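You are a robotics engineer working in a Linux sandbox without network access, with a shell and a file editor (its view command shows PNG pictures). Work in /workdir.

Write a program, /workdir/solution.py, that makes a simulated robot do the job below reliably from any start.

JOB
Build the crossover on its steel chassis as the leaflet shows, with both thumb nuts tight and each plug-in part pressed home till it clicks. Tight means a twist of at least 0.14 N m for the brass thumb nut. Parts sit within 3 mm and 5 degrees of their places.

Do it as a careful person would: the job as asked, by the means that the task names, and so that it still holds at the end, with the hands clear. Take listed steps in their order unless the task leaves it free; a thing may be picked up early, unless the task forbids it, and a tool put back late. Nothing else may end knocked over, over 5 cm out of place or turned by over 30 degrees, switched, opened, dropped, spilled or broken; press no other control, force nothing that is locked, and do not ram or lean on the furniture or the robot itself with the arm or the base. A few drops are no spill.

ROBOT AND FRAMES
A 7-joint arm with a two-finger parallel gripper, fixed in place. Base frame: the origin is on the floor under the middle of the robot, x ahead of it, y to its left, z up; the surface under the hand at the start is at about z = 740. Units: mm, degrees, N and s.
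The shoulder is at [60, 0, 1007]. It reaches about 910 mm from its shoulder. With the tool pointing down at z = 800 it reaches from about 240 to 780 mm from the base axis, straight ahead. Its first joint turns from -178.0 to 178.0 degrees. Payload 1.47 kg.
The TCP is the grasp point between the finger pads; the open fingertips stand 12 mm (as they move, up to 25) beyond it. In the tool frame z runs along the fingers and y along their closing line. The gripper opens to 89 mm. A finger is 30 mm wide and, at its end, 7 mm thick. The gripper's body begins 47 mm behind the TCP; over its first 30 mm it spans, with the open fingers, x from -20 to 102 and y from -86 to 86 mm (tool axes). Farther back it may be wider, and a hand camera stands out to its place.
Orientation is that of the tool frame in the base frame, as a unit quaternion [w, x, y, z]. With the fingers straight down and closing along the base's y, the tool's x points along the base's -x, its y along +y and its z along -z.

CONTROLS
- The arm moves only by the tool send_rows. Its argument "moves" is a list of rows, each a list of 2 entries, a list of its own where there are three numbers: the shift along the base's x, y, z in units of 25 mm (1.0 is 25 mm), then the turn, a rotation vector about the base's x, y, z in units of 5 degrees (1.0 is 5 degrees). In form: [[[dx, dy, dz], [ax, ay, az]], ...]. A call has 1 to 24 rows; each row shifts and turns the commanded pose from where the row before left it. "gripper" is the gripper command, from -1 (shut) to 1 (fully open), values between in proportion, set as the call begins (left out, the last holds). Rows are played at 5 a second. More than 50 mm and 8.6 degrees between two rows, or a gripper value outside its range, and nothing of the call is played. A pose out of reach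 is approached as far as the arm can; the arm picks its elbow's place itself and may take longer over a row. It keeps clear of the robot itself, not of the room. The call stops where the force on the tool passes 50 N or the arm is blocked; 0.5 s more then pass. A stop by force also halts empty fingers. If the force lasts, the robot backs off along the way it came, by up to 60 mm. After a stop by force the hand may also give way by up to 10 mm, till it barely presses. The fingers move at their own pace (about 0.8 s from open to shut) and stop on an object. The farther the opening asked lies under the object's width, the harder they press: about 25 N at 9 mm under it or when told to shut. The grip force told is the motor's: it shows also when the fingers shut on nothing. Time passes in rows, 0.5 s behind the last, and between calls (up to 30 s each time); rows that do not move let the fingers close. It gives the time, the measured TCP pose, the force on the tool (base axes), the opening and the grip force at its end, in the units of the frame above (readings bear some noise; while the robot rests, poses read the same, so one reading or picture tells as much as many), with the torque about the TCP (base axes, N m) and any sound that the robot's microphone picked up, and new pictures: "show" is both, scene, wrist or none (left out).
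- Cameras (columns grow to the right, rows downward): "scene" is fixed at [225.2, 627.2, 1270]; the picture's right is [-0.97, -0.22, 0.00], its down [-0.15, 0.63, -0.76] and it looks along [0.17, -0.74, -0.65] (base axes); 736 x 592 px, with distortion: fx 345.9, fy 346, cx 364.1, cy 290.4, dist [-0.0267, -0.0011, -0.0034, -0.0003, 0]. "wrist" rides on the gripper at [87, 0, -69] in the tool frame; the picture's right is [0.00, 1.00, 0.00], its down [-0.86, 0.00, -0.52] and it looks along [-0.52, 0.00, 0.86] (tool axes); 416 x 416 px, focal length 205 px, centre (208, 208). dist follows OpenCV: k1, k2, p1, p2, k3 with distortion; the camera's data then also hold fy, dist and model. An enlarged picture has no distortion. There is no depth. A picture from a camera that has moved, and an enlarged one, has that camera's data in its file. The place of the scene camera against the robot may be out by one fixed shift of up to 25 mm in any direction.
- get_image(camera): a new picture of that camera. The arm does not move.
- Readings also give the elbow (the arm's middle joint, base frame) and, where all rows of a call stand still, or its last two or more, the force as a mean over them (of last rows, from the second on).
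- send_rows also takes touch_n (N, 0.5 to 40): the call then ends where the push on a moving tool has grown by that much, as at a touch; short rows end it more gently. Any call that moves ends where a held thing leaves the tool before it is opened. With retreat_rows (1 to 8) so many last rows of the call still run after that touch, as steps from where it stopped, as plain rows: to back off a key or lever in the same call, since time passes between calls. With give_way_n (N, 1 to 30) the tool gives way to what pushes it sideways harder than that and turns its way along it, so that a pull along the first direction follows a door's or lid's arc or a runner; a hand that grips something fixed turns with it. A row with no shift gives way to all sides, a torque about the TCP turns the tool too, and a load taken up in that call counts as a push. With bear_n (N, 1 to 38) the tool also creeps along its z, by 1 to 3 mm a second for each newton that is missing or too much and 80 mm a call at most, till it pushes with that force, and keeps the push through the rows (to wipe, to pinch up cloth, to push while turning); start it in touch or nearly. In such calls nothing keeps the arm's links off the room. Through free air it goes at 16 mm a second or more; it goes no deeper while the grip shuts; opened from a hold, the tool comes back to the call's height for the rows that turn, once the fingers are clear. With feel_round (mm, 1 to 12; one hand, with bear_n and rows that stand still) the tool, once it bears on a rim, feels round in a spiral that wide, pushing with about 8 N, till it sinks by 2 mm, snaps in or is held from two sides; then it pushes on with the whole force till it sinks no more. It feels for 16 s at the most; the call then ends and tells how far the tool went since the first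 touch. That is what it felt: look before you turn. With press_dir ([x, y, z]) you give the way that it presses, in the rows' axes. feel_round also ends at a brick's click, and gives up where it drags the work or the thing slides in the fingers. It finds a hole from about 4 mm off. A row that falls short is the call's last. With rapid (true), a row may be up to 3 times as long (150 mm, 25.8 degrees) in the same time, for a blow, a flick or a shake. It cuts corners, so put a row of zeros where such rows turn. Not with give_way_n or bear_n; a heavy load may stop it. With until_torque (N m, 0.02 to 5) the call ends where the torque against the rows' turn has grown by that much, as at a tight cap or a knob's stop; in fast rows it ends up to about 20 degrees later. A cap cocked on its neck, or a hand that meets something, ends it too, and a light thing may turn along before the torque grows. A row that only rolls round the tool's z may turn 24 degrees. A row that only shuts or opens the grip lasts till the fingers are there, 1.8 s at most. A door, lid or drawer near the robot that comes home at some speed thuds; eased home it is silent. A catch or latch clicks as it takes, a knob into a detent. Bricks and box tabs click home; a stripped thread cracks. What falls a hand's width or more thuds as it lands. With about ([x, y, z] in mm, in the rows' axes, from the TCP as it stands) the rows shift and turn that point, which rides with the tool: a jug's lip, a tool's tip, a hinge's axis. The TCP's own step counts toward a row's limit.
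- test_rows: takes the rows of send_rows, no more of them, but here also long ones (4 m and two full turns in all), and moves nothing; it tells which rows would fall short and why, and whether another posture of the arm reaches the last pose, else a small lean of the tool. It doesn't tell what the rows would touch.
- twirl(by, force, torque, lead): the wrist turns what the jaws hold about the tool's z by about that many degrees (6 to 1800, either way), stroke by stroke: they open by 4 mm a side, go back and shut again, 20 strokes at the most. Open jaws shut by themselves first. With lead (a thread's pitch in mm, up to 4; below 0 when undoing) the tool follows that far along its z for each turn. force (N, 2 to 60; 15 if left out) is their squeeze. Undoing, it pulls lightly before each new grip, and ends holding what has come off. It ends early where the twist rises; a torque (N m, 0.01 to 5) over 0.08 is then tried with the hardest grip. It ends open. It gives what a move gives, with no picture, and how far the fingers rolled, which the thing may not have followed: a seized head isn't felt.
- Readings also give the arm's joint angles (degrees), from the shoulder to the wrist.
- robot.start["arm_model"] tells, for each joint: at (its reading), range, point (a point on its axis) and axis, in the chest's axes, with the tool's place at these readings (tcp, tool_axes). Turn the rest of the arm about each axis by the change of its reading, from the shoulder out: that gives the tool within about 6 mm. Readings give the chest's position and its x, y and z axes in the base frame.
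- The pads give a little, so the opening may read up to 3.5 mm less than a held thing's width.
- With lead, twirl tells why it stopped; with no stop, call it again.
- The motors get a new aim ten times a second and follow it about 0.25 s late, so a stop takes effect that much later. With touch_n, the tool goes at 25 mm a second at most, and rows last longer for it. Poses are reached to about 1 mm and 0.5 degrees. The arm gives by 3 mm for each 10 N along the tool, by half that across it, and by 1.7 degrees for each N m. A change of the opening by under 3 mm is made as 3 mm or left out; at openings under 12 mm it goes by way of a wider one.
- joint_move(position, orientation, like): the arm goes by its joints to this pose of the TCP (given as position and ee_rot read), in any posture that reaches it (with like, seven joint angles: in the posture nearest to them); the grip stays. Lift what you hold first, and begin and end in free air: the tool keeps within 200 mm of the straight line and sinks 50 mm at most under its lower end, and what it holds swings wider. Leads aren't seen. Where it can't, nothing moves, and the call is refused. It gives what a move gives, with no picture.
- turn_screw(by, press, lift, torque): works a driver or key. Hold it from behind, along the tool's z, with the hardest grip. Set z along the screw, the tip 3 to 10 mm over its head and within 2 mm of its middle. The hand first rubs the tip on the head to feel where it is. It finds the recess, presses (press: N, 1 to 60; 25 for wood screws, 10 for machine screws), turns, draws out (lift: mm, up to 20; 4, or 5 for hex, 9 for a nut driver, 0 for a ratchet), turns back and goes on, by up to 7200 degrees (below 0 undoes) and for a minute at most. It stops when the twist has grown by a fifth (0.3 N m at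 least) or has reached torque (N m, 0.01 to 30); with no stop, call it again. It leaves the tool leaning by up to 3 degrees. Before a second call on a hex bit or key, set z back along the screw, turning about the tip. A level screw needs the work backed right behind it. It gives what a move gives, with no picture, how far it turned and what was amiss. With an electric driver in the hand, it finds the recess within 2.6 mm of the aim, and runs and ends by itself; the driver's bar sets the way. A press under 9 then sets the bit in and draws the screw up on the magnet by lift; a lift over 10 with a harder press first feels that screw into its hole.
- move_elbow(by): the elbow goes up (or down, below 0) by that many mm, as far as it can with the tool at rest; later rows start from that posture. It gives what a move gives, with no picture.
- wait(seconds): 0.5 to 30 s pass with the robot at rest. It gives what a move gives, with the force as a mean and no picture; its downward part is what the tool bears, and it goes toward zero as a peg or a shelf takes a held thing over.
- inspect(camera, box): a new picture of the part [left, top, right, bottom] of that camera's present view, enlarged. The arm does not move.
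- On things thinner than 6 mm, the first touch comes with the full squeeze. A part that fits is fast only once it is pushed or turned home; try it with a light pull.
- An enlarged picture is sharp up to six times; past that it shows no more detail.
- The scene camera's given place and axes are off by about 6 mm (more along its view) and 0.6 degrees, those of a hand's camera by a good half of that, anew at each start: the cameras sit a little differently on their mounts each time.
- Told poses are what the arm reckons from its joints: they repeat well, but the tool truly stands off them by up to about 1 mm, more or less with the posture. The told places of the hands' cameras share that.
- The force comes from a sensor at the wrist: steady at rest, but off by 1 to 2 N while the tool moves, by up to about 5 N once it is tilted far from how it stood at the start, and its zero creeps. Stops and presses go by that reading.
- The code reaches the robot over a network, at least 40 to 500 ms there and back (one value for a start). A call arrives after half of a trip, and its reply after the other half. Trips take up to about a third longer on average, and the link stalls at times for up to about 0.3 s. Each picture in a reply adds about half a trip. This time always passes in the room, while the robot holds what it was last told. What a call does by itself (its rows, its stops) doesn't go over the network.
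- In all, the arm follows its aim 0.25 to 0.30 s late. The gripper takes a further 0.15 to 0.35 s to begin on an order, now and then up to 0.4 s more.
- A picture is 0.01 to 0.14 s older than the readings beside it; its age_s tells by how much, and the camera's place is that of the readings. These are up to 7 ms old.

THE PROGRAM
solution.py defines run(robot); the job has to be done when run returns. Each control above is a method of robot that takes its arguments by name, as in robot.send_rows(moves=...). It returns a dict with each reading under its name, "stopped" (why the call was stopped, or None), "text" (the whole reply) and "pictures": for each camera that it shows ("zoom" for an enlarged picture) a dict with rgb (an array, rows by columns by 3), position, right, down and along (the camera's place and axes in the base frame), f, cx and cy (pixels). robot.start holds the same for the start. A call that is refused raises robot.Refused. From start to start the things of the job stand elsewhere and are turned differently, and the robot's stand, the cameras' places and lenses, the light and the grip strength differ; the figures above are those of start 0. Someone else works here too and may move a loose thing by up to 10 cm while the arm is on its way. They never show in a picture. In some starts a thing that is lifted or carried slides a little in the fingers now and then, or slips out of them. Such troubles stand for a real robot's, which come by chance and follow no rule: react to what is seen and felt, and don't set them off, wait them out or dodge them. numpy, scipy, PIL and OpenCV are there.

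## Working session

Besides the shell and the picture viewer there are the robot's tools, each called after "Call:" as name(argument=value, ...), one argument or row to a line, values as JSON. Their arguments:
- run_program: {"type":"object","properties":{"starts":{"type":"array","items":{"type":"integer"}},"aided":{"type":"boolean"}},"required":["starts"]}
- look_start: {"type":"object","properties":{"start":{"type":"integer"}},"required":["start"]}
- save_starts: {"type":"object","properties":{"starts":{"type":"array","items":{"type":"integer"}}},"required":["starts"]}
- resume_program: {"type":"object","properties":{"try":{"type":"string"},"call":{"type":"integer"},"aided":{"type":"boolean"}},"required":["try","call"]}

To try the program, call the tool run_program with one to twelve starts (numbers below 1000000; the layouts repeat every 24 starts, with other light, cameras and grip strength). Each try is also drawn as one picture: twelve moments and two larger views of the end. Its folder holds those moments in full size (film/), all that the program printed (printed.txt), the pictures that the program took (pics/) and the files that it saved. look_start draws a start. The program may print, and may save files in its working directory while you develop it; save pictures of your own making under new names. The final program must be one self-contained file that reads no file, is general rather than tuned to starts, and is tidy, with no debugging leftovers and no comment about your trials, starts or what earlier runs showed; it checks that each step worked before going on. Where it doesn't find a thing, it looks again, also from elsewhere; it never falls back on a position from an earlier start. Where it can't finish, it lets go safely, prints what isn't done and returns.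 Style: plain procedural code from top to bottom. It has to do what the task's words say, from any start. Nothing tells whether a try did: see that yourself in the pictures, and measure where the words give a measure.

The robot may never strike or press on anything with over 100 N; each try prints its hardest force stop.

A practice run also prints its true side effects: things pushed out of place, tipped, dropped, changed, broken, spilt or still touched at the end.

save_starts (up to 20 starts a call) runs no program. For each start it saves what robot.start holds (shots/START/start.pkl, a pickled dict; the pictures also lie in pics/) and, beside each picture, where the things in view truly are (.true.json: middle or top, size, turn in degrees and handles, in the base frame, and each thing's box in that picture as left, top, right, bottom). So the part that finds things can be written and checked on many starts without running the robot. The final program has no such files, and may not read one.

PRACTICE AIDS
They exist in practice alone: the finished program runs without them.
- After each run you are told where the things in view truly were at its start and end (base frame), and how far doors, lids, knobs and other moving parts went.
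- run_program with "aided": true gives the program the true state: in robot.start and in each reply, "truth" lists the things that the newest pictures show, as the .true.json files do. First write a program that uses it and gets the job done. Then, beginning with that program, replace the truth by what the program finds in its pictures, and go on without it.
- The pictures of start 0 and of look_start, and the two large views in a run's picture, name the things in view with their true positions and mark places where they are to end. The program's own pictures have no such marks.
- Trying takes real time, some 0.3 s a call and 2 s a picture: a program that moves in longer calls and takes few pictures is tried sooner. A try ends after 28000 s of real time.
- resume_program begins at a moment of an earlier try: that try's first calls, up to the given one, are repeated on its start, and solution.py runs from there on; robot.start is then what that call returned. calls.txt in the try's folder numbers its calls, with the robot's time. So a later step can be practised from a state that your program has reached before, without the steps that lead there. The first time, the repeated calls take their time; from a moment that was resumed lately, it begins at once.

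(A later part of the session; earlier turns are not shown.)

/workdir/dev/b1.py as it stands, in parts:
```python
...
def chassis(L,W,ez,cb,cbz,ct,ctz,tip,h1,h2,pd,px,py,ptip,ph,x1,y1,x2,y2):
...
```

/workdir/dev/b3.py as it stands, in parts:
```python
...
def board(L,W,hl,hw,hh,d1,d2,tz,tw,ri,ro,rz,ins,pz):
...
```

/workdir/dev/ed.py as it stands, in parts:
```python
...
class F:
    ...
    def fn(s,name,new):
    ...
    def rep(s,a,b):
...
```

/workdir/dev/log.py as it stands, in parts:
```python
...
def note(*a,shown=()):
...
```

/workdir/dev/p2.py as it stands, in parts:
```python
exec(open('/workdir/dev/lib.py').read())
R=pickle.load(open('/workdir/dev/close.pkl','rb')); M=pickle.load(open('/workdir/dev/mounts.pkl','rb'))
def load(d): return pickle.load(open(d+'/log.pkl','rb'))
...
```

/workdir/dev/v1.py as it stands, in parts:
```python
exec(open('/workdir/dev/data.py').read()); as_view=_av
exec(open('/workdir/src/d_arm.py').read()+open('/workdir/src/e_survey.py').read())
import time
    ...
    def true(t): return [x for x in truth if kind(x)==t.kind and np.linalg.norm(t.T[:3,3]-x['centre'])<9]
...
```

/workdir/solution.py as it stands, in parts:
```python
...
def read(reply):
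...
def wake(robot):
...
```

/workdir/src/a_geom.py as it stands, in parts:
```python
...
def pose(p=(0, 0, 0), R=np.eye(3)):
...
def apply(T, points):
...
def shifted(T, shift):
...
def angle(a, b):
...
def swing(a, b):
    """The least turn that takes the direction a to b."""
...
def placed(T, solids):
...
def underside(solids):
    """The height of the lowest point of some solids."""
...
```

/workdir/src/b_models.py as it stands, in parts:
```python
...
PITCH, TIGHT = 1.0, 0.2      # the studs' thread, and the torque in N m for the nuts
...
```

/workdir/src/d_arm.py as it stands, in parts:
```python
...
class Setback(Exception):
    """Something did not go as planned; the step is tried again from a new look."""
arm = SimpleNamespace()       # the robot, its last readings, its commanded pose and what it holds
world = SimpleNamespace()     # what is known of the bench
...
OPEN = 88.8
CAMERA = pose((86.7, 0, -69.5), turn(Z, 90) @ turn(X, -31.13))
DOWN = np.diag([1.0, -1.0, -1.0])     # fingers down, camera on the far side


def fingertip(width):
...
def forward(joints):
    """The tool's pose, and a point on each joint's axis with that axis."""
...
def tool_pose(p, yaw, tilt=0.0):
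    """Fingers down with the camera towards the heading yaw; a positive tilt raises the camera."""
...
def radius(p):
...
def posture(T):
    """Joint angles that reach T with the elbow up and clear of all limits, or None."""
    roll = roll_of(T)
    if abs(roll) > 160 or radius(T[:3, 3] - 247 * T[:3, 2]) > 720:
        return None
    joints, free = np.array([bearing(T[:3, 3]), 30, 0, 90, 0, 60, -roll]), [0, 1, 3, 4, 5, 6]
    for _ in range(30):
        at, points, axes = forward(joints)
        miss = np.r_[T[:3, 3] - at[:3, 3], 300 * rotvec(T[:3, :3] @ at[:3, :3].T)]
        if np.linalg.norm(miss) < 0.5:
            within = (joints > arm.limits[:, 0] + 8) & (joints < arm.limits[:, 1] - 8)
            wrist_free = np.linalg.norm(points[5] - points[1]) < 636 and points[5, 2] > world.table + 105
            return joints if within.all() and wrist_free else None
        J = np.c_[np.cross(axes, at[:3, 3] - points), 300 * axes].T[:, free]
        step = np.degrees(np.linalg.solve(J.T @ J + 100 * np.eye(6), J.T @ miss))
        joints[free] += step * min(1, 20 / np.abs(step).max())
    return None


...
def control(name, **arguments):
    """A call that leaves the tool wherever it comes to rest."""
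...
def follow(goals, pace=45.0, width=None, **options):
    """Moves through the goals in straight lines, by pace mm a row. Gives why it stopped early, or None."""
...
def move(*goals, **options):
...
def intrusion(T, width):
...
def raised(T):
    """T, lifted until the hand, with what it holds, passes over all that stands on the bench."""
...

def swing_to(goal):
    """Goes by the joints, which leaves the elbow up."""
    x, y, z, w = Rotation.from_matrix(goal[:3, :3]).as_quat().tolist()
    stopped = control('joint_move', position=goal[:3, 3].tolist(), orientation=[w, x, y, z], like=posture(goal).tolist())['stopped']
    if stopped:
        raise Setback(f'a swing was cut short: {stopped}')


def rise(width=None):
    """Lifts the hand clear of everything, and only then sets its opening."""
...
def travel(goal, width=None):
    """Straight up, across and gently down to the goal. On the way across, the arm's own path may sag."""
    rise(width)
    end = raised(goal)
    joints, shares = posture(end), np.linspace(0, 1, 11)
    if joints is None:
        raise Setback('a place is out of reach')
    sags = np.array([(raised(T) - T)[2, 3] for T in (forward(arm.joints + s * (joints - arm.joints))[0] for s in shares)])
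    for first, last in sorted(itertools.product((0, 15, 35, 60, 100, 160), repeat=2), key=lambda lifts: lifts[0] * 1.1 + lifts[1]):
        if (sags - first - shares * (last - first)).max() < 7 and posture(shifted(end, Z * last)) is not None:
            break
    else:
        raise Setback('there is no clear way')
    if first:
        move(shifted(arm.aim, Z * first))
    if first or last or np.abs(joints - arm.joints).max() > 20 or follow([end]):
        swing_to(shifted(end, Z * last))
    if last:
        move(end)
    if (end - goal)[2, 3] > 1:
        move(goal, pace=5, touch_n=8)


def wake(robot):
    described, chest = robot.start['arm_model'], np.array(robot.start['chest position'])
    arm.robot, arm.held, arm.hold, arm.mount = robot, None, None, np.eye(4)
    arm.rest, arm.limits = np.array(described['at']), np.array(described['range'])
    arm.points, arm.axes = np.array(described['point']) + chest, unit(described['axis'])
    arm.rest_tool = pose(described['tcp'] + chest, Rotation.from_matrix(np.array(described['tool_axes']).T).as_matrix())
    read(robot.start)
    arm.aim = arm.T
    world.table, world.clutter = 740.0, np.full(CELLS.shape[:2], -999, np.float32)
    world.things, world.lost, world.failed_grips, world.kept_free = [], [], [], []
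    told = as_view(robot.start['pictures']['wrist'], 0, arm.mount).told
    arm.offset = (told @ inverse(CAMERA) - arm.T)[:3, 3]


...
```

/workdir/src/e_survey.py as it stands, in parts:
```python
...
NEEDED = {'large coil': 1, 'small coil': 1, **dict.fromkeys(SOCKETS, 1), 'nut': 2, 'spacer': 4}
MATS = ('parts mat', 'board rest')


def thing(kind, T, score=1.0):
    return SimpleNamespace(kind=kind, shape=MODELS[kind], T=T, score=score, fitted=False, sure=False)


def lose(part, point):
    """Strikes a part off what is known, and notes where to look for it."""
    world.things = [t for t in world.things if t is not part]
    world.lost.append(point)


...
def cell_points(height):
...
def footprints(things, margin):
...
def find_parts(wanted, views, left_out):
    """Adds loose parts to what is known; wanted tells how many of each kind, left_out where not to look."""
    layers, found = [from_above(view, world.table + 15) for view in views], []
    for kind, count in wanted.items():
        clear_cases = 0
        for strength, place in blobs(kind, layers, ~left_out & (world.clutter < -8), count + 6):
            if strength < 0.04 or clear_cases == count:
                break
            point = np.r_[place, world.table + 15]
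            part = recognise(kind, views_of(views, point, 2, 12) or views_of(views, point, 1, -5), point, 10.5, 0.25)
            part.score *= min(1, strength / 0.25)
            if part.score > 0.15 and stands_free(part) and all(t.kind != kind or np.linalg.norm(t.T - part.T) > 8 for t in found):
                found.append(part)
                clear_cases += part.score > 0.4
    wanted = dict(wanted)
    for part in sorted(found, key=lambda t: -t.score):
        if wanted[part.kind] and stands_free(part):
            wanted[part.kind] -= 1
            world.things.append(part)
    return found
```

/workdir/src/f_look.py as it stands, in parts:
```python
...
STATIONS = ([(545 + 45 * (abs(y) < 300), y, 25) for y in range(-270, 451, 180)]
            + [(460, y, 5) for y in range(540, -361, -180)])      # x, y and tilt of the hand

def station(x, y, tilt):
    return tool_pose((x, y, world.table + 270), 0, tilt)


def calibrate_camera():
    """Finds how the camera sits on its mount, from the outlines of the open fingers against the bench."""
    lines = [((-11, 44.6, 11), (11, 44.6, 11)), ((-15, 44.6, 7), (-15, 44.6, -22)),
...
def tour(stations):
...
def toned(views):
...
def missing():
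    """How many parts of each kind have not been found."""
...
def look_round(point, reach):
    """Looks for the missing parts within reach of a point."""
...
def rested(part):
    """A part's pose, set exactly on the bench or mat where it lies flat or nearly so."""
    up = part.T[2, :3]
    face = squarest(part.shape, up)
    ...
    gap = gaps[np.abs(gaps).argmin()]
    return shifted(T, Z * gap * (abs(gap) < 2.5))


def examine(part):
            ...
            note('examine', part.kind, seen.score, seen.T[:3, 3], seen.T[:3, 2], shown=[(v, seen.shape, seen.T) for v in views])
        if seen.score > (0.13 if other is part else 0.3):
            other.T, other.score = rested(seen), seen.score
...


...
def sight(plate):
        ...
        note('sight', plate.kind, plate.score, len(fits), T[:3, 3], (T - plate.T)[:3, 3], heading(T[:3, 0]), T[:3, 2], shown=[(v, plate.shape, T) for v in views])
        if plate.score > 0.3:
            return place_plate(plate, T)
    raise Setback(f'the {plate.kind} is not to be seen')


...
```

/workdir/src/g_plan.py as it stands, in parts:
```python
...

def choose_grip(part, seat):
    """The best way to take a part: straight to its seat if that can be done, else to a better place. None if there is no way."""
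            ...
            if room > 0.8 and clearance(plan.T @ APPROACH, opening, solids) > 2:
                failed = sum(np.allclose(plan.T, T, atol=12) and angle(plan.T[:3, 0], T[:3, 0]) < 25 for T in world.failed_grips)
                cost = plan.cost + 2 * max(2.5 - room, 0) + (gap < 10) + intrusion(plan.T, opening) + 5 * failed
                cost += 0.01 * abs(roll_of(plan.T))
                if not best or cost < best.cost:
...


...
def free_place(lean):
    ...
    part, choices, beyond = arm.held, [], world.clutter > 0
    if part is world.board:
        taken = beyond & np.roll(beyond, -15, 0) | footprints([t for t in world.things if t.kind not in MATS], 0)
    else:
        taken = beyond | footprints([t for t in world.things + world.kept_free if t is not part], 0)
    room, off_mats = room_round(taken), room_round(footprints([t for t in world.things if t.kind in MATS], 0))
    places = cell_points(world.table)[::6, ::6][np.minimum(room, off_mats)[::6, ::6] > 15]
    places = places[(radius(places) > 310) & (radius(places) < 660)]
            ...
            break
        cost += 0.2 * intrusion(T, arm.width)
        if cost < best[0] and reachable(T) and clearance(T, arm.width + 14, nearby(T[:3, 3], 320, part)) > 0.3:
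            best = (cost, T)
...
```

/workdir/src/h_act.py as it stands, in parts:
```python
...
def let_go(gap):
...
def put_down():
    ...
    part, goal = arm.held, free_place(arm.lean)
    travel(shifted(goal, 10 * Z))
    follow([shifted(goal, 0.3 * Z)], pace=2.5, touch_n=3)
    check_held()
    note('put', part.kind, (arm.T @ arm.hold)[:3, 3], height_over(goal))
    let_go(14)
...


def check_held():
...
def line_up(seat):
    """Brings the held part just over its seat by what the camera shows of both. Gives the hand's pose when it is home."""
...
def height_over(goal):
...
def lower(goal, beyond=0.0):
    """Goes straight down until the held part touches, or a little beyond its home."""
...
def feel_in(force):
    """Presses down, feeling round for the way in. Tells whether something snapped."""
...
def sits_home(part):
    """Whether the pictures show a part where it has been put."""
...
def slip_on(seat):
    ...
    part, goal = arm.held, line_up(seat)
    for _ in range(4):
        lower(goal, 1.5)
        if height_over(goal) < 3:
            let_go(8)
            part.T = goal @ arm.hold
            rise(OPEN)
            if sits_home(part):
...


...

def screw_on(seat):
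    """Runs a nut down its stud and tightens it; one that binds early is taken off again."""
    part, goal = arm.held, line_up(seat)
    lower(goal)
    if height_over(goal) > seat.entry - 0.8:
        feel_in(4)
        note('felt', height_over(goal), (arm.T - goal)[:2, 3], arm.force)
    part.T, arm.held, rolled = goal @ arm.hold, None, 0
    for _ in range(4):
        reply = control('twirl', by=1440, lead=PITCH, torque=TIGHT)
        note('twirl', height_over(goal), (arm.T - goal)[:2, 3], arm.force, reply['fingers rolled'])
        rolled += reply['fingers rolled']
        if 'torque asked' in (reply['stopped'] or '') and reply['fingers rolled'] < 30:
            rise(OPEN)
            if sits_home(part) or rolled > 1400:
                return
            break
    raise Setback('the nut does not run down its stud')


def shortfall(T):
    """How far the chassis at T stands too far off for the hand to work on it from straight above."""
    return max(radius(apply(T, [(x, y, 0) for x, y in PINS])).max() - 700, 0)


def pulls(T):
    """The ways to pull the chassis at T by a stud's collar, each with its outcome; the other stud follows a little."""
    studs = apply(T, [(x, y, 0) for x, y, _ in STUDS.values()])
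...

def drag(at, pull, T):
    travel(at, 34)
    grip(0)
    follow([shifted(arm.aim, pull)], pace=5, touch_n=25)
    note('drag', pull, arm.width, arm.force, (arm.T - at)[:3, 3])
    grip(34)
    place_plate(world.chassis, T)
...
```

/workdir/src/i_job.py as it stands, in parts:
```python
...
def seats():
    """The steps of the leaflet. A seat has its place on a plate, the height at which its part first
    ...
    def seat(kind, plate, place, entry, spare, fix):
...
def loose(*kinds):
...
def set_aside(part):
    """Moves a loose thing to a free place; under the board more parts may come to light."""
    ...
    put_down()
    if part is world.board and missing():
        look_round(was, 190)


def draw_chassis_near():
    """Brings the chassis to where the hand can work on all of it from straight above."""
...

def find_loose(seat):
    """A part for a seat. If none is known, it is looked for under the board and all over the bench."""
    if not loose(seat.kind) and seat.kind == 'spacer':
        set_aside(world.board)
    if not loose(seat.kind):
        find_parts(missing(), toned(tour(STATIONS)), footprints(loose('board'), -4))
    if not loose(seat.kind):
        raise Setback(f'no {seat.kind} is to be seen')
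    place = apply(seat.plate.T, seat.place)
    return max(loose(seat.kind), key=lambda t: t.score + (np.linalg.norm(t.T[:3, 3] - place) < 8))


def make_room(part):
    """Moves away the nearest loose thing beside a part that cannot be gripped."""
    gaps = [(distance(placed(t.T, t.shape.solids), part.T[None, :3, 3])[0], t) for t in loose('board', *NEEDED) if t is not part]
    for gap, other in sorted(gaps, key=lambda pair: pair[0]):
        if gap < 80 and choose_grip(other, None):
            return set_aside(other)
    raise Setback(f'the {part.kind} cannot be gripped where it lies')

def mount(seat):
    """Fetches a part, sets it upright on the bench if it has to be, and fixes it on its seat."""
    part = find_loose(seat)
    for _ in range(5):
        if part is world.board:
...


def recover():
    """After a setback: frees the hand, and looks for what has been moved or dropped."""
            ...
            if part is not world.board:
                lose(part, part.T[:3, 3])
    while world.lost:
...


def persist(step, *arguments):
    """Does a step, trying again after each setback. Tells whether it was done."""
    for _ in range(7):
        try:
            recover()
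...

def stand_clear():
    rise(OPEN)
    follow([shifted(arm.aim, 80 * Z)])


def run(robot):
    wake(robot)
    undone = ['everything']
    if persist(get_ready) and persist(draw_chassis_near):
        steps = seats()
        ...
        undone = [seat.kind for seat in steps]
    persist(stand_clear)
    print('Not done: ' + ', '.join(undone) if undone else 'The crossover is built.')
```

View /workdir/start0/pics/000_scene.png

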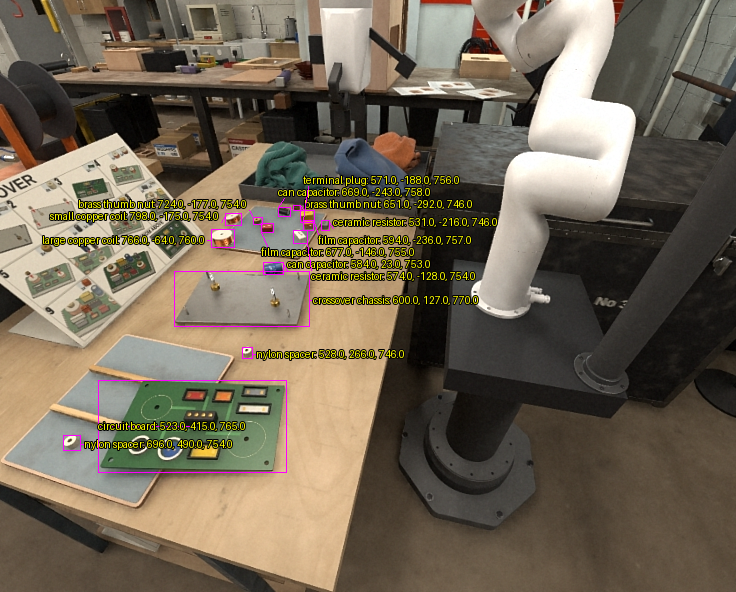

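```bash
cd /workdir && cat > /tmp/e1.py <<'EOF'
import sys; sys.path.insert(0,'/workdir/dev')
from ed import F
with F('d_arm.py') as f:
    f.rep("within = (joints > arm.limits[:, 0] + 8) & (joints < arm.limits[:, 1] - 8)",
          "within = (joints > arm.limits[:, 0] + MARGINS) & (joints < arm.limits[:, 1] - MARGINS)")
    f.rep("DOWN = np.diag([1.0, -1.0, -1.0])     # fingers down, camera on the far side\n",
          "DOWN = np.diag([1.0, -1.0, -1.0])     # fingers down, camera on the far side\nMARGINS = np.array([8, 8, 8, 8, 75, 8, 16])      # kept from the joints' limits\n")
    f.fn('swing_to','''
def path_to(joints):
    """The tool's poses while all joints turn evenly to these angles."""
    return [forward(between)[0] for between in np.linspace(arm.joints, joints, 11)]


def swing_to(goal):
    """Goes by the joints, which leaves the elbow up; if that is refused, by rows along the same path."""
    joints, (x, y, z, w) = posture(goal), Rotation.from_matrix(goal[:3, :3]).as_quat().tolist()
    try:
        stopped = control('joint_move', position=goal[:3, 3].tolist(), orientation=[w, x, y, z], like=joints.tolist())['stopped']
    except Setback:
        stopped = follow([*path_to(joints)[1:-1], goal])
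    if stopped:
        raise Setback(f'a swing was cut short: {stopped}')
''')
    f.rep("    sags = np.array([(raised(T) - T)[2, 3] for T in (forward(arm.joints + s * (joints - arm.joints))[0] for s in shares)])\n",
          "    sags = np.array([(raised(T) - T)[2, 3] for T in path_to(joints)])\n")
    f.rep("    joints, shares = posture(end), np.linspace(0, 1, 11)\n","    joints = posture(end)\n")
    f.rep("(sags - first - shares * (last - first)).max() < 7","(sags - np.linspace(first, last, len(sags))).max() < 7")
    f.rep("    world.things, world.lost, world.failed_grips, world.kept_free = [], [], [], []\n",
          "    world.things, world.lost, world.failed_poses, world.kept_free, world.uncovered = [], [], [], [], False\n    world.struck_off = []\n")
with F('e_survey.py') as f:
    f.rep("MATS = ('parts mat', 'board rest')\n","MATS = ('parts mat', 'board rest')\nCLEAR = 0.42      # the score above which a find is beyond doubt\n")
    f.rep("fitted=False, sure=False)","fitted=False, sure=False, tries=0)")
    f.fn('lose','''
def lose(part):
    """Strikes a part off what is known, and notes where to look for it."""
    world.things = [t for t in world.things if t is not part]
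    world.lost.append(part.T[:3, 3])
''')
    f.rep("~left_out & (world.clutter < -8), count + 6)","~left_out & (world.clutter < -8) & (radius(cell_points(0)) < 860), count + 6)")
    f.rep("            part.score *= min(1, strength / 0.25)\n",
          "            denials = sum(t.kind == kind and np.linalg.norm((t.T - part.T)[:2, 3]) < 25 for t in world.struck_off)\n            part.score *= min(1, strength / 0.25) * 0.6 ** denials\n")
    f.rep("clear_cases += part.score > 0.4","clear_cases += part.score > CLEAR")
    f.rep("            world.things.append(part)\n    return found","            world.things.append(part)")
with F('f_look.py') as f:
    f.fn('station','''
def station(x, y, tilt):
    """A pose to look from, drawn in towards the robot as far as the arm needs."""
    poses = [tool_pose((x * share, y * share, world.table + 270), 0, tilt) for share in np.arange(1, 0.7, -0.03)]
    return next((T for T in poses if posture(raised(T)) is not None), poses[-1])
''')
    f.rep("(abs(gap) < 2.5))","(abs(gap) < 3.2))")
    f.rep("        if seen.score > (0.13 if other is part else 0.3):","        if seen.score > (0.13 if other is part and part.kind != 'spacer' else 0.3):")
    f.rep("            lose(part, point)\n","            lose(part)\n            world.struck_off.append(part)\n")
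    f.rep("        if plate.score > 0.3:\n            return place_plate","        if plate.score > 0.27:\n            return place_plate")
with F('g_plan.py') as f:
    f.rep("def choose_grip(","def failures_at(T):\n    return sum(np.allclose(T, other, atol=12) and angle(T[:3, 0], other[:3, 0]) < 25 for other in world.failed_poses)\n\n\ndef choose_grip(")
    f.rep("                failed = sum(np.allclose(plan.T, T, atol=12) and angle(plan.T[:3, 0], T[:3, 0]) < 25 for T in world.failed_grips)\n","")
    f.rep("+ 5 * failed\n","+ 5 * failures_at(plan.T)\n")
    f.rep("        cost += 0.2 * intrusion(T, arm.width)\n",
          "        cost += 0.2 * intrusion(T, arm.width) + 3 * sum(angle(T[:3, 0], other[:3, 0]) < 25 for other in world.failed_poses)\n")
with F('h_act.py') as f:
    f.t=f.t.replace('failed_grips','failed_poses').replace('\n\n\n\n\ndef drag','\n\n\ndef drag')
    f.rep("    travel(shifted(goal, 10 * Z))\n","    world.failed_poses.append(goal)\n    travel(shifted(goal, 10 * Z))\n")
    f.rep("    check_held()\n    note('put'","    world.failed_poses.pop()\n    check_held()\n    note('put'")
    f.fn('screw_on','''
def screw_on(seat):
    """Runs a nut down its stud until the torque has twice in a row reached its mark; one that binds early is taken off again."""
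    part, goal = arm.held, line_up(seat)
    lower(goal)
    if height_over(goal) > seat.entry - 0.8:
        feel_in(4)
        note('felt', height_over(goal), (arm.T - goal)[:2, 3], arm.force)
    part.T, arm.held, rolled, tight = goal @ arm.hold, None, 0, 0
    while tight < 2 and rolled < 4500:
        reply = control('twirl', by=1440, lead=PITCH, torque=TIGHT)
        note('twirl', height_over(goal), (arm.T - goal)[:2, 3], arm.force, reply['fingers rolled'])
        rolled += max(reply['fingers rolled'], 200)
        tight = tight + 1 if 'torque asked' in (reply['stopped'] or '') else 0
        over_nut = pose(goal[:3, 3] + Z * max(height_over(goal), 0), swing(arm.T[:3, 2], goal[:3, 2]) @ arm.T[:3, :3])
        move(over_nut, pace=8)
    rise(OPEN)
    if tight == 2 and (sits_home(part) or rolled > 1800):
        return
    if tight == 2:
        travel(pose(over_nut[:3, 3], goal[:3, :3]), arm.gripped + 10)
        control('twirl', by=-1440, lead=-PITCH)
        arm.held = part
    else:
        lose(part)
    raise Setback('the nut does not run down its stud')
''')
with F('i_job.py') as f:
    f.rep('''    if part is world.board and missing():
        look_round(was, 190)
''','''    if part is world.board:
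        world.uncovered = True
        world.things = [t for t in world.things if t.kind != 'spacer' or t.fitted or t.score > CLEAR]
        if missing():
            look_round(was, 190)
''')
    f.fn('find_loose','''
def find_loose(seat):
    """A part for a seat. Unless a clear one is known, it is looked for under the board and all over the bench."""
    if seat.kind == 'spacer' and not world.uncovered and all(t.score < CLEAR for t in loose('spacer')):
        set_aside(world.board)
    if not loose(seat.kind):
        find_parts(missing(), toned(tour(STATIONS)), footprints(loose('board'), -4))
    if not loose(seat.kind):
        world.uncovered = False
        raise Setback(f'no {seat.kind} is to be seen')
    place = apply(seat.plate.T, seat.place)
    part = max(loose(seat.kind), key=lambda t: t.score - 0.15 * t.tries + (np.linalg.norm(t.T[:3, 3] - place) < 8))
    part.tries += 1
    if part.kind in NEEDED and part.tries > 2 and part.score < CLEAR:
        lose(part)
        world.struck_off.append(part)
        raise Setback(f'that may not be the {part.kind}')
    return part
''')
    f.rep("    part = find_loose(seat)\n    for _ in range(5):","    if not world.board.fitted and shortfall(world.chassis.T) > 15:\n        draw_chassis_near()\n    part = find_loose(seat)\n    for _ in range(5):")
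    f.rep("lose(part, part.T[:3, 3])","lose(part)")
    f.rep("for _ in range(7):\n        try:","for _ in range(10):\n        try:")
    f.fn('stand_clear','''
def stand_clear():
    """Lifts the hand away; a part for which no place was found is first lowered until it rests on something."""
    if arm.held:
        follow([shifted(arm.aim, Z * (world.table - underside(placed(arm.aim @ arm.hold, arm.held.shape.solids))))], pace=5, touch_n=3)
        let_go(14)
    rise(OPEN)
    follow([shifted(arm.aim, 80 * Z)])
''')
    f.rep("    persist(stand_clear)\n","    if not persist(stand_clear):\n        stand_clear()\n")
EOF
python3 /tmp/e1.py && grep -n "failed_grips" -r src dev | head; python3 - <<'EOF'
import pickle
s=pickle.load(open('/workdir/shots/0/start.pkl','rb')); print(s['arm_model']['range'])
EOF
cat build.sh; cat runs/013_start18/printed.txt | tail -30 | cut -c1-250
```

```text
dev/lib.py:26:        world.board,world.chassis=world.things[:2]; world.clutter=np.float32(s.L['clutter']); world.failed_grips=[]; world.wood=s.L['wood']
dev/p1.py:9:    wake(SimpleNamespace(start=pickle.load(open(f'/workdir/shots/{s}/start.pkl','rb')))); world.failed_grips=[]
[[-175.0, 175.0], [-116.0, 118.0], [-175.0, 175.0], [-3.0, 181.0], [-175.0, 175.0], [-95.0, 178.0], [-175.0, 175.0]]
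#!/bin/sh
cd /workdir; cat src/[a-z]*.py dev/log.py $1 > solution.py
Setback: a place is out of reach.
Setback: the nut does not run down its stud.
Setback: the nut cannot be gripped where it lies.
Setback: the nut cannot be gripped where it lies.
Setback: the nut cannot be gripped where it lies.
Setback: the nut is not where it was.
Setback: the nut is not where it was.
Setback: the nut is not where it was.
Not done: nut, blue can, black can, yellow capacitor, red capacitor, white resistor, grey resistor, terminal plug
```

```bash
cd /workdir && cat > /tmp/e2.py <<'EOF'
import sys; sys.path.insert(0,'/workdir/dev')
from ed import F
with F('h_act.py') as f:
    f.rep('''        control('twirl', by=-1440, lead=-PITCH)
        arm.held = part
''','''        for _ in range(4):
            control('twirl', by=-1440, lead=-PITCH)
            if arm.width < arm.gripped + 3:
                arm.held = part
                break
''')
with F('i_job.py') as f:
    f.fn('stand_clear','''
def stand_clear():
    """Lifts the hand away; a part for which no place was found is first lowered until it rests on something."""
    if not persist(rise, OPEN) and arm.held:
        follow([shifted(arm.aim, Z * (world.table - underside(placed(arm.aim @ arm.hold, arm.held.shape.solids))))], pace=5, touch_n=3)
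        follow([arm.aim], width=arm.gripped + 14)
    follow([shifted(raised(arm.aim), 80 * Z)], pace=20)
''')
    f.rep("    if not persist(stand_clear):\n        stand_clear()\n","    stand_clear()\n")
EOF
python3 /tmp/e2.py; sed -i 's/failed_grips/failed_poses/' dev/lib.py dev/p1.py
cat > dev/t3.py <<'EOF'

def _run(robot):
    wake(robot)
    persist(get_ready); persist(draw_chassis_near)
    steps=seats()
    for s in [steps[4]]+steps[11:]:
        if s.kind=='board':
            s.place[2]-=1
        persist(mount,s)
    stand_clear()
EOF
./build.sh dev/t3.py; python3 -c "import ast;ast.parse(open('solution.py').read())"; grep -h "plan" runs/013_start13/trace.txt | cut -c1-120 | head -30; python3 - <<'EOF'
import json,glob
for s in range(20):
    t=json.load(open(glob.glob(f'/workdir/shots/{s}/**/*scene*.true.json',recursive=True)[0]))
    if s==0: print(str(t)[:700])
EOF
```

```text
* 40 plan spacer [0.00 -0.00 1.00] 2.01 True 0 0.44 0.00
* 63 plan spacer [0.00 -0.00 1.00] 2.01 True 0 -0.43 0.00
* 88 plan spacer [-0.00 -0.00 1.00] 2.39 True 0 -37.8 0.00
* 112 plan spacer [0.00 -0.00 1.00] 2.05 True 0 4.1 0.00
* 138 plan board [0.01 0.00 1.00] 15.2 False 20.3 43.8 20.0
* 161 plan board [0.00 -0.01 1.00] 2.86 True 0 41.4 0.36
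* 186 plan large coil [0.00 -0.00 1.00] 2.18 True 0 5.8 0.00
* 211 plan small coil [0.00 -0.00 1.00] 14.3 False 10.0 3.9 10.0
* 229 plan small coil [0.00 -0.00 1.00] 2.05 True 0 -0.66 0.00
* 254 plan nut [0.00 -0.00 1.00] 2.61 True 0 116.2 0.00
* 282 plan nut [0.32 -0.02 0.95] 14.9 False 38.9 6.1 20.0
* 302 plan nut [0.00 -0.00 1.00] 1.47 True 0 2.60 0.00
* 330 plan blue can [-0.82 0.57 0.00] 20.4 False 62.0 144.2 17.4
* 350 plan blue can [0.00 0.00 1.00] 1.98 True 0 3.0 0.00
* 374 plan black can [-0.49 -0.87 0.00] 18.0 False 62.0 -109.0 9.0
{'time_s': 0.0, 'things': [{'name': 'crossover chassis', 'centre': [600.0, 127.0, 770.0], 'size': [250.0, 160.0, 59.0], 'yaw': 11.0, 'tilt': 0, 'foot_top_z': [740.0, 799.0], 'box': [174, 271, 309, 326]}, {'name': 'nylon spacer', 'centre': [696.0, 490.0, 754.0], 'size': [16.0, 16.0, 12.0], 'yaw': -6.0, 'tilt': 0, 'foot_top_z': [748.0, 760.0], 'box': [63, 435, 80, 450]}, {'name': 'nylon spacer', 'centre': [528.0, 266.0, 746.0], 'size': [16.0, 16.0, 12.0], 'yaw': -168.0, 'tilt': 0, 'foot_top_z': [740.0, 752.0], 'box': [242, 347, 252, 358]}, {'name': 'circuit board', 'centre': [523.0, 415.0, 765.0], 'size': [230.0, 140.0, 24.0], 'yaw': 16.0, 'tilt': 7, 'foot_top_z': [740.0, 791.0], 'box': [98, 3
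```

```bash
cd /workdir && cat > dev/t3.py <<'EOF'

def _run(robot):
    wake(robot)
    persist(get_ready); persist(draw_chassis_near)
    steps=seats()
    for s in steps[:5]+steps[11:]:
        for _ in range(3):
            try:
                recover(); mount(s); break
            except Setback as e: note('SETBACK',e); print(s.kind,e)
    stand_clear()
EOF
./build.sh dev/t3.py
```

```text
(no output)
```

Call:
run_program(
  starts=[2,4,12],
)

```text
start 2: the program ran to its end; ended at 928 s after 503 calls; force stops 0; side effects: none; picture: runs/014_start2/film.png
truly, at the start (base frame, mm): crossover chassis middle [617.0, 18.0, 770.0], turned 87.0 degrees; nylon spacer middle [500.0, 254.0, 746.0], turned 76.0 degrees; nylon spacer middle [485.0, 391.0, 746.0], turned -169.0 degrees; nylon spacer middle [606.0, 170.0, 746.0], turned 76.0 degrees; circuit board middle [620.0, 294.0, 772.0], turned 164.0 degrees; large copper coil middle [754.0, -198.0, 760.0], turned -93.0 degrees; small copper coil middle [750.0, -278.0, 757.0], turned -93.0 degrees; brass thumb nut middle [785.0, -365.0, 754.0], turned 65.0 degrees; brass thumb nut middle [701.0, -355.0, 754.0], turned -93.0 degrees; can capacitor middle [682.0, -161.0, 761.0], turned 27.0 degrees; can capacitor middle [681.0, -249.0, 764.0], turned -93.0 degrees; film capacitor middle [644.0, -283.0, 757.0], turned -9.0 degrees; film capacitor middle [528.0, -349.0, 747.0], turned -70.0 degrees; ceramic resistor middle [620.0, -214.0, 754.0], turned -149.0 degrees; ceramic resistor middle [657.0, -352.0, 754.0], turned -163.0 degrees; terminal plug middle [542.0, -233.0, 748.0], turned 113.0 degrees
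truly, at the end (base frame, mm): crossover chassis middle [617.0, 18.0, 770.0], turned 87.0 degrees; nylon spacer middle [606.0, 170.0, 746.0], turned 76.0 degrees; circuit board middle [617.0, 18.0, 775.0], turned 88.0 degrees; large copper coil middle [754.0, -198.0, 760.0], turned -93.0 degrees; small copper coil middle [750.0, -278.0, 757.0], turned -93.0 degrees; brass thumb nut middle [785.0, -365.0, 754.0], turned 65.0 degrees; brass thumb nut middle [701.0, -355.0, 754.0], turned -93.0 degrees; can capacitor middle [682.0, -160.0, 761.0], turned 56.0 degrees; can capacitor middle [681.0, -249.0, 764.0], turned -93.0 degrees; film capacitor middle [571.0, 4.0, 781.0], turned 88.0 degrees; film capacitor middle [663.0, 40.0, 779.0], turned -92.0 degrees; ceramic resistor middle [638.0, -55.0, 777.0], turned 87.0 degrees; ceramic resistor middle [669.0, -52.0, 777.0], turned 87.0 degrees; terminal plug middle [661.0, -4.0, 778.0], turned 87.0 degrees; crossover leaflet middle [922.0, 63.0, 873.0], turned -91.0 degrees; component board middle [675.0, -269.0, 744.0], turned -93.0 degrees
spacer the spacer is not where it was
spacer the spacer is not where it was
red capacitor the red capacitor sits askew in the fingers

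start 4: the program ran to its end; ended at 944 s after 553 calls; force stops 0; side effects: none; picture: runs/014_start4/film.png
truly, at the start (base frame, mm): crossover chassis middle [637.0, 168.0, 770.0], turned 98.0 degrees; nylon spacer middle [513.0, 455.0, 746.0], turned -131.0 degrees; nylon spacer middle [530.0, 388.0, 746.0], turned 134.0 degrees; nylon spacer middle [564.0, 432.0, 754.0], turned 19.0 degrees; circuit board middle [627.0, 493.0, 772.0], turned -23.0 degrees; large copper coil middle [754.0, -14.0, 760.0], turned 110.0 degrees; small copper coil middle [797.0, -98.0, 754.0], turned -75.0 degrees; brass thumb nut middle [783.0, -239.0, 749.0], turned -35.0 degrees; brass thumb nut middle [651.0, -245.0, 746.0], turned 66.0 degrees; can capacitor middle [802.0, -162.0, 757.0], turned -29.0 degrees; can capacitor middle [560.0, -196.0, 758.0], turned 53.0 degrees; film capacitor middle [630.0, -124.0, 757.0], turned -70.0 degrees; film capacitor middle [603.0, -195.0, 755.0], turned 58.0 degrees; ceramic resistor middle [566.0, -54.0, 754.0], turned 138.0 degrees; ceramic resistor middle [678.0, -129.0, 754.0], turned 78.0 degrees; terminal plug middle [549.0, -117.0, 756.0], turned -129.0 degrees
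truly, at the end (base frame, mm): crossover chassis middle [637.0, 168.0, 770.0], turned 98.0 degrees; circuit board middle [636.0, 167.0, 775.0], turned 98.0 degrees; large copper coil middle [754.0, -14.0, 760.0], turned 110.0 degrees; small copper coil middle [797.0, -98.0, 754.0], turned -75.0 degrees; brass thumb nut middle [783.0, -239.0, 749.0], turned -35.0 degrees; brass thumb nut middle [651.0, -245.0, 746.0], turned 66.0 degrees; can capacitor middle [802.0, -162.0, 757.0], turned -29.0 degrees; can capacitor middle [560.0, -196.0, 758.0], turned 53.0 degrees; film capacitor middle [594.0, 145.0, 781.0], turned -81.0 degrees; film capacitor middle [677.0, 198.0, 779.0], turned -82.0 degrees; ceramic resistor middle [671.0, 100.0, 777.0], turned -81.0 degrees; ceramic resistor middle [701.0, 108.0, 777.0], turned -81.0 degrees; terminal plug middle [684.0, 154.0, 778.0], turned 98.0 degrees; crossover leaflet middle [943.0, 106.0, 873.0], turned -89.0 degrees; component board middle [665.0, -110.0, 744.0], turned -90.0 degrees; circuit board rest middle [673.0, 455.0, 750.0], turned -92.0 degrees
spacer a move was cut short: stopped in row 4: the held thing left the tool; the commanded pose is now the measured one
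spacer the spacer has slipped out
spacer a move was cut short: stopped in row 8: the held thing left the tool; the commanded pose is now the measured one

start 12: the program ran to its end; ended at 688 s after 437 calls; force stops 0; side effects: none; picture: runs/014_start12/film.png
truly, at the start (base frame, mm): crossover chassis middle [641.0, 72.0, 770.0], turned -85.0 degrees; nylon spacer middle [523.0, 397.0, 746.0], turned 69.0 degrees; nylon spacer middle [438.0, 416.0, 746.0], turned -61.0 degrees; nylon spacer middle [547.0, 293.0, 754.0], turned 129.0 degrees; nylon spacer middle [663.0, 246.0, 754.0], turned -123.0 degrees; circuit board middle [652.0, 373.0, 772.0], turned -15.0 degrees; large copper coil middle [756.0, -126.0, 760.0], turned -80.0 degrees; small copper coil middle [768.0, -243.0, 757.0], turned -48.0 degrees; brass thumb nut middle [774.0, -338.0, 750.0], turned 163.0 degrees; brass thumb nut middle [638.0, -328.0, 754.0], turned 129.0 degrees; can capacitor middle [680.0, -105.0, 761.0], turned -58.0 degrees; can capacitor middle [676.0, -170.0, 758.0], turned -3.0 degrees; film capacitor middle [524.0, -211.0, 753.0], turned -163.0 degrees; film capacitor middle [624.0, -260.0, 755.0], turned -60.0 degrees; ceramic resistor middle [590.0, -140.0, 757.0], turned -90.0 degrees; ceramic resistor middle [550.0, -139.0, 754.0], turned 87.0 degrees
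truly, at the end (base frame, mm): crossover chassis middle [641.0, 72.0, 770.0], turned -85.0 degrees; nylon spacer middle [396.0, 381.0, 746.0], turned -61.0 degrees; circuit board middle [642.0, 71.0, 775.0], turned -85.0 degrees; large copper coil middle [756.0, -126.0, 760.0], turned -80.0 degrees; brass thumb nut middle [774.0, -338.0, 750.0], turned 164.0 degrees; brass thumb nut middle [638.0, -328.0, 754.0], turned 129.0 degrees; can capacitor middle [680.0, -105.0, 761.0], turned -58.0 degrees; film capacitor middle [685.0, 91.0, 781.0], turned -84.0 degrees; film capacitor middle [599.0, 43.0, 779.0], turned 95.0 degrees; ceramic resistor middle [611.0, 140.0, 777.0], turned -85.0 degrees; ceramic resistor middle [581.0, 134.0, 777.0], turned -85.0 degrees; terminal plug middle [595.0, 87.0, 778.0], turned -85.0 degrees; circuit board rest middle [665.0, 360.0, 750.0], turned -90.0 degrees; crossover leaflet middle [921.0, 9.0, 873.0], turned -90.0 degrees; component board middle [665.0, -210.0, 744.0], turned -90.0 degrees
spacer the spacer is not where it was
spacer the spacer is no longer there
spacer the spacer is not where it was
white resistor the white resistor is not where it was
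```

```bash
cd /workdir; for s in 2 4 12; do echo == $s; grep '^\*' runs/014_start$s/trace.txt | awk '/plan board/{n++} n<1' | grep -v " hold \| plate \| down \| grip \| hover " | cut -c1-210 ; done
```

```text
== 2
* 10 calib 0.86 [3.1 2.84 -1.02]
* 32 found ((board 0.24) (chassis 0.26) (parts mat 0.28) (board rest 0.17) (grey resistor 0.71) (nut 0.67) (nut 0.61) (small coil 0.60) (yellow capacitor 0.50) (red capacitor 0.48) (large coil 0.46) (white resi
* 36 sight chassis 0.45 42 [617.6 18.8 751.4] [-1.05 0.73 0.26] 87.1 [-0.00 -0.00 1.00] pic[1, 2]
* 40 sight board 0.62 2 [619.9 295.2 764.4] [-1.49 0.47 -0.35] 164.2 [0.00 -0.01 1.00] pic[3, 4]
* 51 put board [408.7 92.3 744.7] 0.56
* 62 examine spacer 0.28 [485.1 391.1 746.4] [0.01 -0.02 1.00] pic[6, 7]
* 62 SETBACK the spacer is not where it was
* 70 examine spacer 0.48 [499.9 254.1 746.0] [-0.00 -0.01 1.00] pic[8, 9]
* 70 plan spacer [-0.00 -0.00 1.00] 2.06 True 0 5.6 0.00
* 88 home spacer 0.76 [-0.33 -0.06 -0.86] 0.07 pic[14]
* 92 examine spacer 0.38 [579.9 285.5 754.7] [-0.01 -0.01 1.00] pic[15, 16]
* 92 plan spacer [-0.00 -0.00 1.00] 10.3 True 0 65.6 0.00
* 113 home spacer 0.81 [0.35 -0.21 -0.43] 0.05 pic[21]
* 117 examine spacer 0.36 [682.2 119.7 757.5] [-0.01 -0.02 1.00] pic[22, 23]
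* 117 plan spacer [-0.00 -0.00 1.00] 2.06 True 0 -5.4 0.00
* 135 home spacer 0.81 [0.21 0.10 -1.34] 0.06 pic[28]
* 161 examine spacer 0.22 [606.5 170.9 747.4] [-0.10 -0.05 0.99] pic[29, 30]
* 161 SETBACK the spacer is not where it was
* 169 examine spacer 0.35 [485.1 391.3 746.5] [-0.01 -0.01 1.00] pic[31, 32]
* 169 plan spacer [-0.00 -0.00 1.00] 2.08 True 0 -7.3 0.00
* 190 home spacer 0.77 [-0.11 0.10 0.16] 0.02 pic[37]
* 194 sight chassis 0.33 42 [617.6 18.4 750.6] [0.51 1.01 -0.55] 87.1 [-0.00 0.00 1.00] pic[38, 39]
* 198 sight board 0.55 2 [409.0 92.5 743.8] [0.25 0.23 -0.18] 89.7 [-0.00 -0.01 1.00] pic[40, 41]
== 4
* 10 calib 0.86 [1.42 -1.52 0.95]
* 32 found ((board 0.29) (chassis 0.40) (parts mat 0.30) (board rest 0.14) (grey resistor 0.63) (yellow capacitor 0.55) (spacer 0.52) (red capacitor 0.51) (large coil 0.50) (nut 0.46) (spacer 0.46) (nut 0.43) (
* 36 sight chassis 0.50 2 [635.9 167.5 751.0] [0.58 -1.14 -0.15] 98.5 [0.00 0.00 1.00] pic[1, 2]
* 40 examine spacer 0.60 [529.1 387.3 746.0] [0.00 0.01 1.00] pic[3, 4]
* 40 plan spacer [0.00 0.00 1.00] 2.43 True 0 -41.8 0.00
* 61 home spacer 0.64 [-0.61 -0.23 0.20] 0.09 pic[9]
* 65 examine spacer 0.42 [513.5 454.0 747.2] [-0.02 0.00 1.00] pic[10, 11]
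* 65 plan spacer [-0.00 0.00 1.00] 16.6 False 10.0 19.4 10.0
* 76 put spacer [420.2 320.2 746.7] 0.62
* 83 examine spacer 0.50 [419.6 320.1 746.6] [0.02 -0.01 1.00] pic[13, 14]
* 83 plan spacer [-0.00 0.00 1.00] 14.0 False -0.00 0.88 0.00
* 94 put spacer [419.9 320.0 746.2] 0.20
* 101 examine spacer 0.58 [420.0 320.4 746.7] [0.01 0.02 1.00] pic[16, 17]
* 101 plan spacer [0.00 0.00 1.00] 14.0 False 0.00 0.01 0.00
* 112 put spacer [420.0 320.4 745.8] -0.23
* 119 examine spacer 0.49 [419.8 320.8 746.6] [0.01 0.01 1.00] pic[19, 20]
* 119 plan spacer [0.00 0.00 1.00] 14.0 False 0.00 -1.21 0.00
* 127 SETBACK a move was cut short: stopped in row 4: the held thing left the tool; the commanded pose is now the measured one
* 137 examine spacer 0.50 [419.8 322.0 746.8] [-0.00 0.00 1.00] pic[22, 23]
* 137 plan spacer [-0.00 0.00 1.00] 14.3 False -0.00 -33.5 0.00
* 148 put spacer [420.3 320.2 746.2] 0.17
* 155 examine spacer 0.65 [420.3 320.4 746.3] [-0.00 -0.01 1.00] pic[25, 26]
* 155 plan spacer [-0.00 -0.00 1.00] 14.2 False -0.00 -22.1 0.00
* 166 put spacer [420.5 320.4 746.5] 0.46
* 173 examine spacer 0.56 [420.8 320.5 746.2] [-0.01 -0.01 1.00] pic[28, 29]
* 173 plan spacer [-0.00 -0.00 1.00] 14.3 False -0.00 -28.5 0.00
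* 185 SETBACK the spacer has slipped out
* 196 examine spacer 0.64 [421.1 321.7 746.2] [0.00 -0.00 1.00] pic[31, 32]
* 196 plan spacer [-0.00 0.00 1.00] 14.2 False 0.00 -23.7 0.00
* 206 SETBACK a move was cut short: stopped in row 8: the held thing left the tool; the commanded pose is now the measured one
* 217 examine spacer 0.45 [422.9 313.4 746.1] [-0.01 -0.00 1.00] pic[34, 35]
* 217 plan spacer [0.00 0.00 1.00] 2.33 True 0 31.9 0.00
* 236 home spacer 0.81 [-0.22 -0.18 1.03] 0.04 pic[40]
* 240 examine spacer 0.62 [563.2 432.8 754.2] [0.01 -0.01 1.00] pic[41, 42]
* 244 sight board 0.47 42 [625.9 493.7 764.8] [0.86 -0.08 0.49] -22.8 [0.00 -0.00 1.00] pic[43, 44]
* 255 put board [420.9 307.9 745.7] 1.37
* 266 examine spacer 0.54 [563.0 432.4 754.5] [0.01 -0.01 1.00] pic[46, 47]
* 266 plan spacer [0.00 -0.00 1.00] 6.7 True 0 39.0 0.00
* 287 home spacer 0.74 [-0.38 0.26 0.13] 0.06 pic[52]
* 291 sight chassis 0.44 42 [635.8 167.5 751.3] [-0.10 -0.08 0.16] 98.6 [0.00 -0.00 1.00] pic[53, 54]
* 295 sight board 0.62 2 [419.6 307.0 744.5] [-1.28 -0.93 0.46] -105.2 [0.01 -0.00 1.00] pic[55, 56]
== 12
* 10 calib 0.70 [-2.24 2.06 6.2]
* 32 found ((board 0.17) (chassis 0.28) (parts mat 0.19) (board rest 0.10) (nut 0.63) (large coil 0.50) (grey resistor 0.47) (spacer 0.47) (nut 0.46) (small coil 0.46) (blue can 0.44) (red capacitor 0.43) (blac
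* 36 sight chassis 0.52 2 [642.5 71.8 751.3] [-0.29 0.89 0.23] -85.0 [-0.00 -0.00 1.00] pic[1, 2]
* 40 examine spacer 0.37 [664.0 246.5 754.0] [-0.01 -0.02 1.00] pic[3, 4]
* 40 plan spacer [0.00 0.00 1.00] 2.05 True 0 -4.6 0.00
* 60 home spacer 0.85 [0.16 0.09 -1.10] 0.04 pic[9]
* 64 sight board 0.64 2 [652.2 372.7 764.5] [-1.13 0.24 -0.57] -15.0 [-0.00 0.00 1.00] pic[10, 11]
* 75 put board [407.8 187.7 744.8] 0.76
* 86 examine spacer 0.38 [523.5 396.8 747.1] [-0.00 0.01 1.00] pic[13, 14]
* 86 plan spacer [-0.00 0.00 1.00] 2.34 True 0 -33.0 0.00
* 104 home spacer 0.71 [0.49 -0.23 -0.76] 0.08 pic[19]
* 108 examine spacer 0.47 [548.0 293.7 754.3] [-0.00 -0.00 1.00] pic[20, 21]
* 108 plan spacer [0.00 0.00 1.00] 2.05 True 0 -3.8 0.00
* 123 felt -0.51 [-1.83 -0.04] [-0.40 -0.60 0.60]
* 128 home spacer 0.77 [-0.13 0.05 -1.51] 0.07 pic[26]
* 132 examine spacer 0.11 [697.4 196.5 758.8] [0.06 -1.00 0.03] pic[27, 28]
* 132 SETBACK the spacer is not where it was
* 162 examine spacer 0.39 [439.1 415.9 746.1] [0.00 -0.01 1.00] pic[29, 30]
* 162 plan spacer [0.00 -0.00 1.00] 2.05 True 0 4.3 0.00
* 166 SETBACK the spacer is no longer there
* 172 examine spacer 0.00 [428.2 410.0 749.6] [-0.23 -0.84 0.49] pic[32, 33]
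* 172 SETBACK the spacer is not where it was
* 180 sight chassis 0.59 2 [641.1 70.8 751.0] [-1.54 -1.27 -0.12] -85.1 [-0.00 0.00 1.00] pic[34, 35]
* 184 sight board 0.72 2 [408.0 186.7 744.2] [0.22 -1.00 0.22] -89.6 [-0.00 0.00 1.00] pic[36, 37]
```

```bash
cd /workdir && cat dev/sheet.py; python3 dev/sheet.py 014_start2 4 380 6 7 29 30 15 16 22 23
```

```text
import sys,cv2,numpy as np
d=sys.argv[1]; cols=int(sys.argv[2]); size=int(sys.argv[3]); ims=[]
for n in sys.argv[4:]:
    dd=d
    if ':' in n: dd,n=n.split(':'); dd=d.split('_')[0]+'_start'+dd
    im=cv2.resize(cv2.imread(f'/workdir/runs/{dd}/n{n}.jpg'),(size,size),interpolation=cv2.INTER_AREA); cv2.putText(im,n,(4,20),0,0.7,(0,255,255),2); ims.append(im)
while len(ims)%cols: ims.append(ims[0]*0)
cv2.imwrite('/tmp/m.png',np.vstack([np.hstack(ims[i:i+cols]) for i in range(0,len(ims),cols)]))
```

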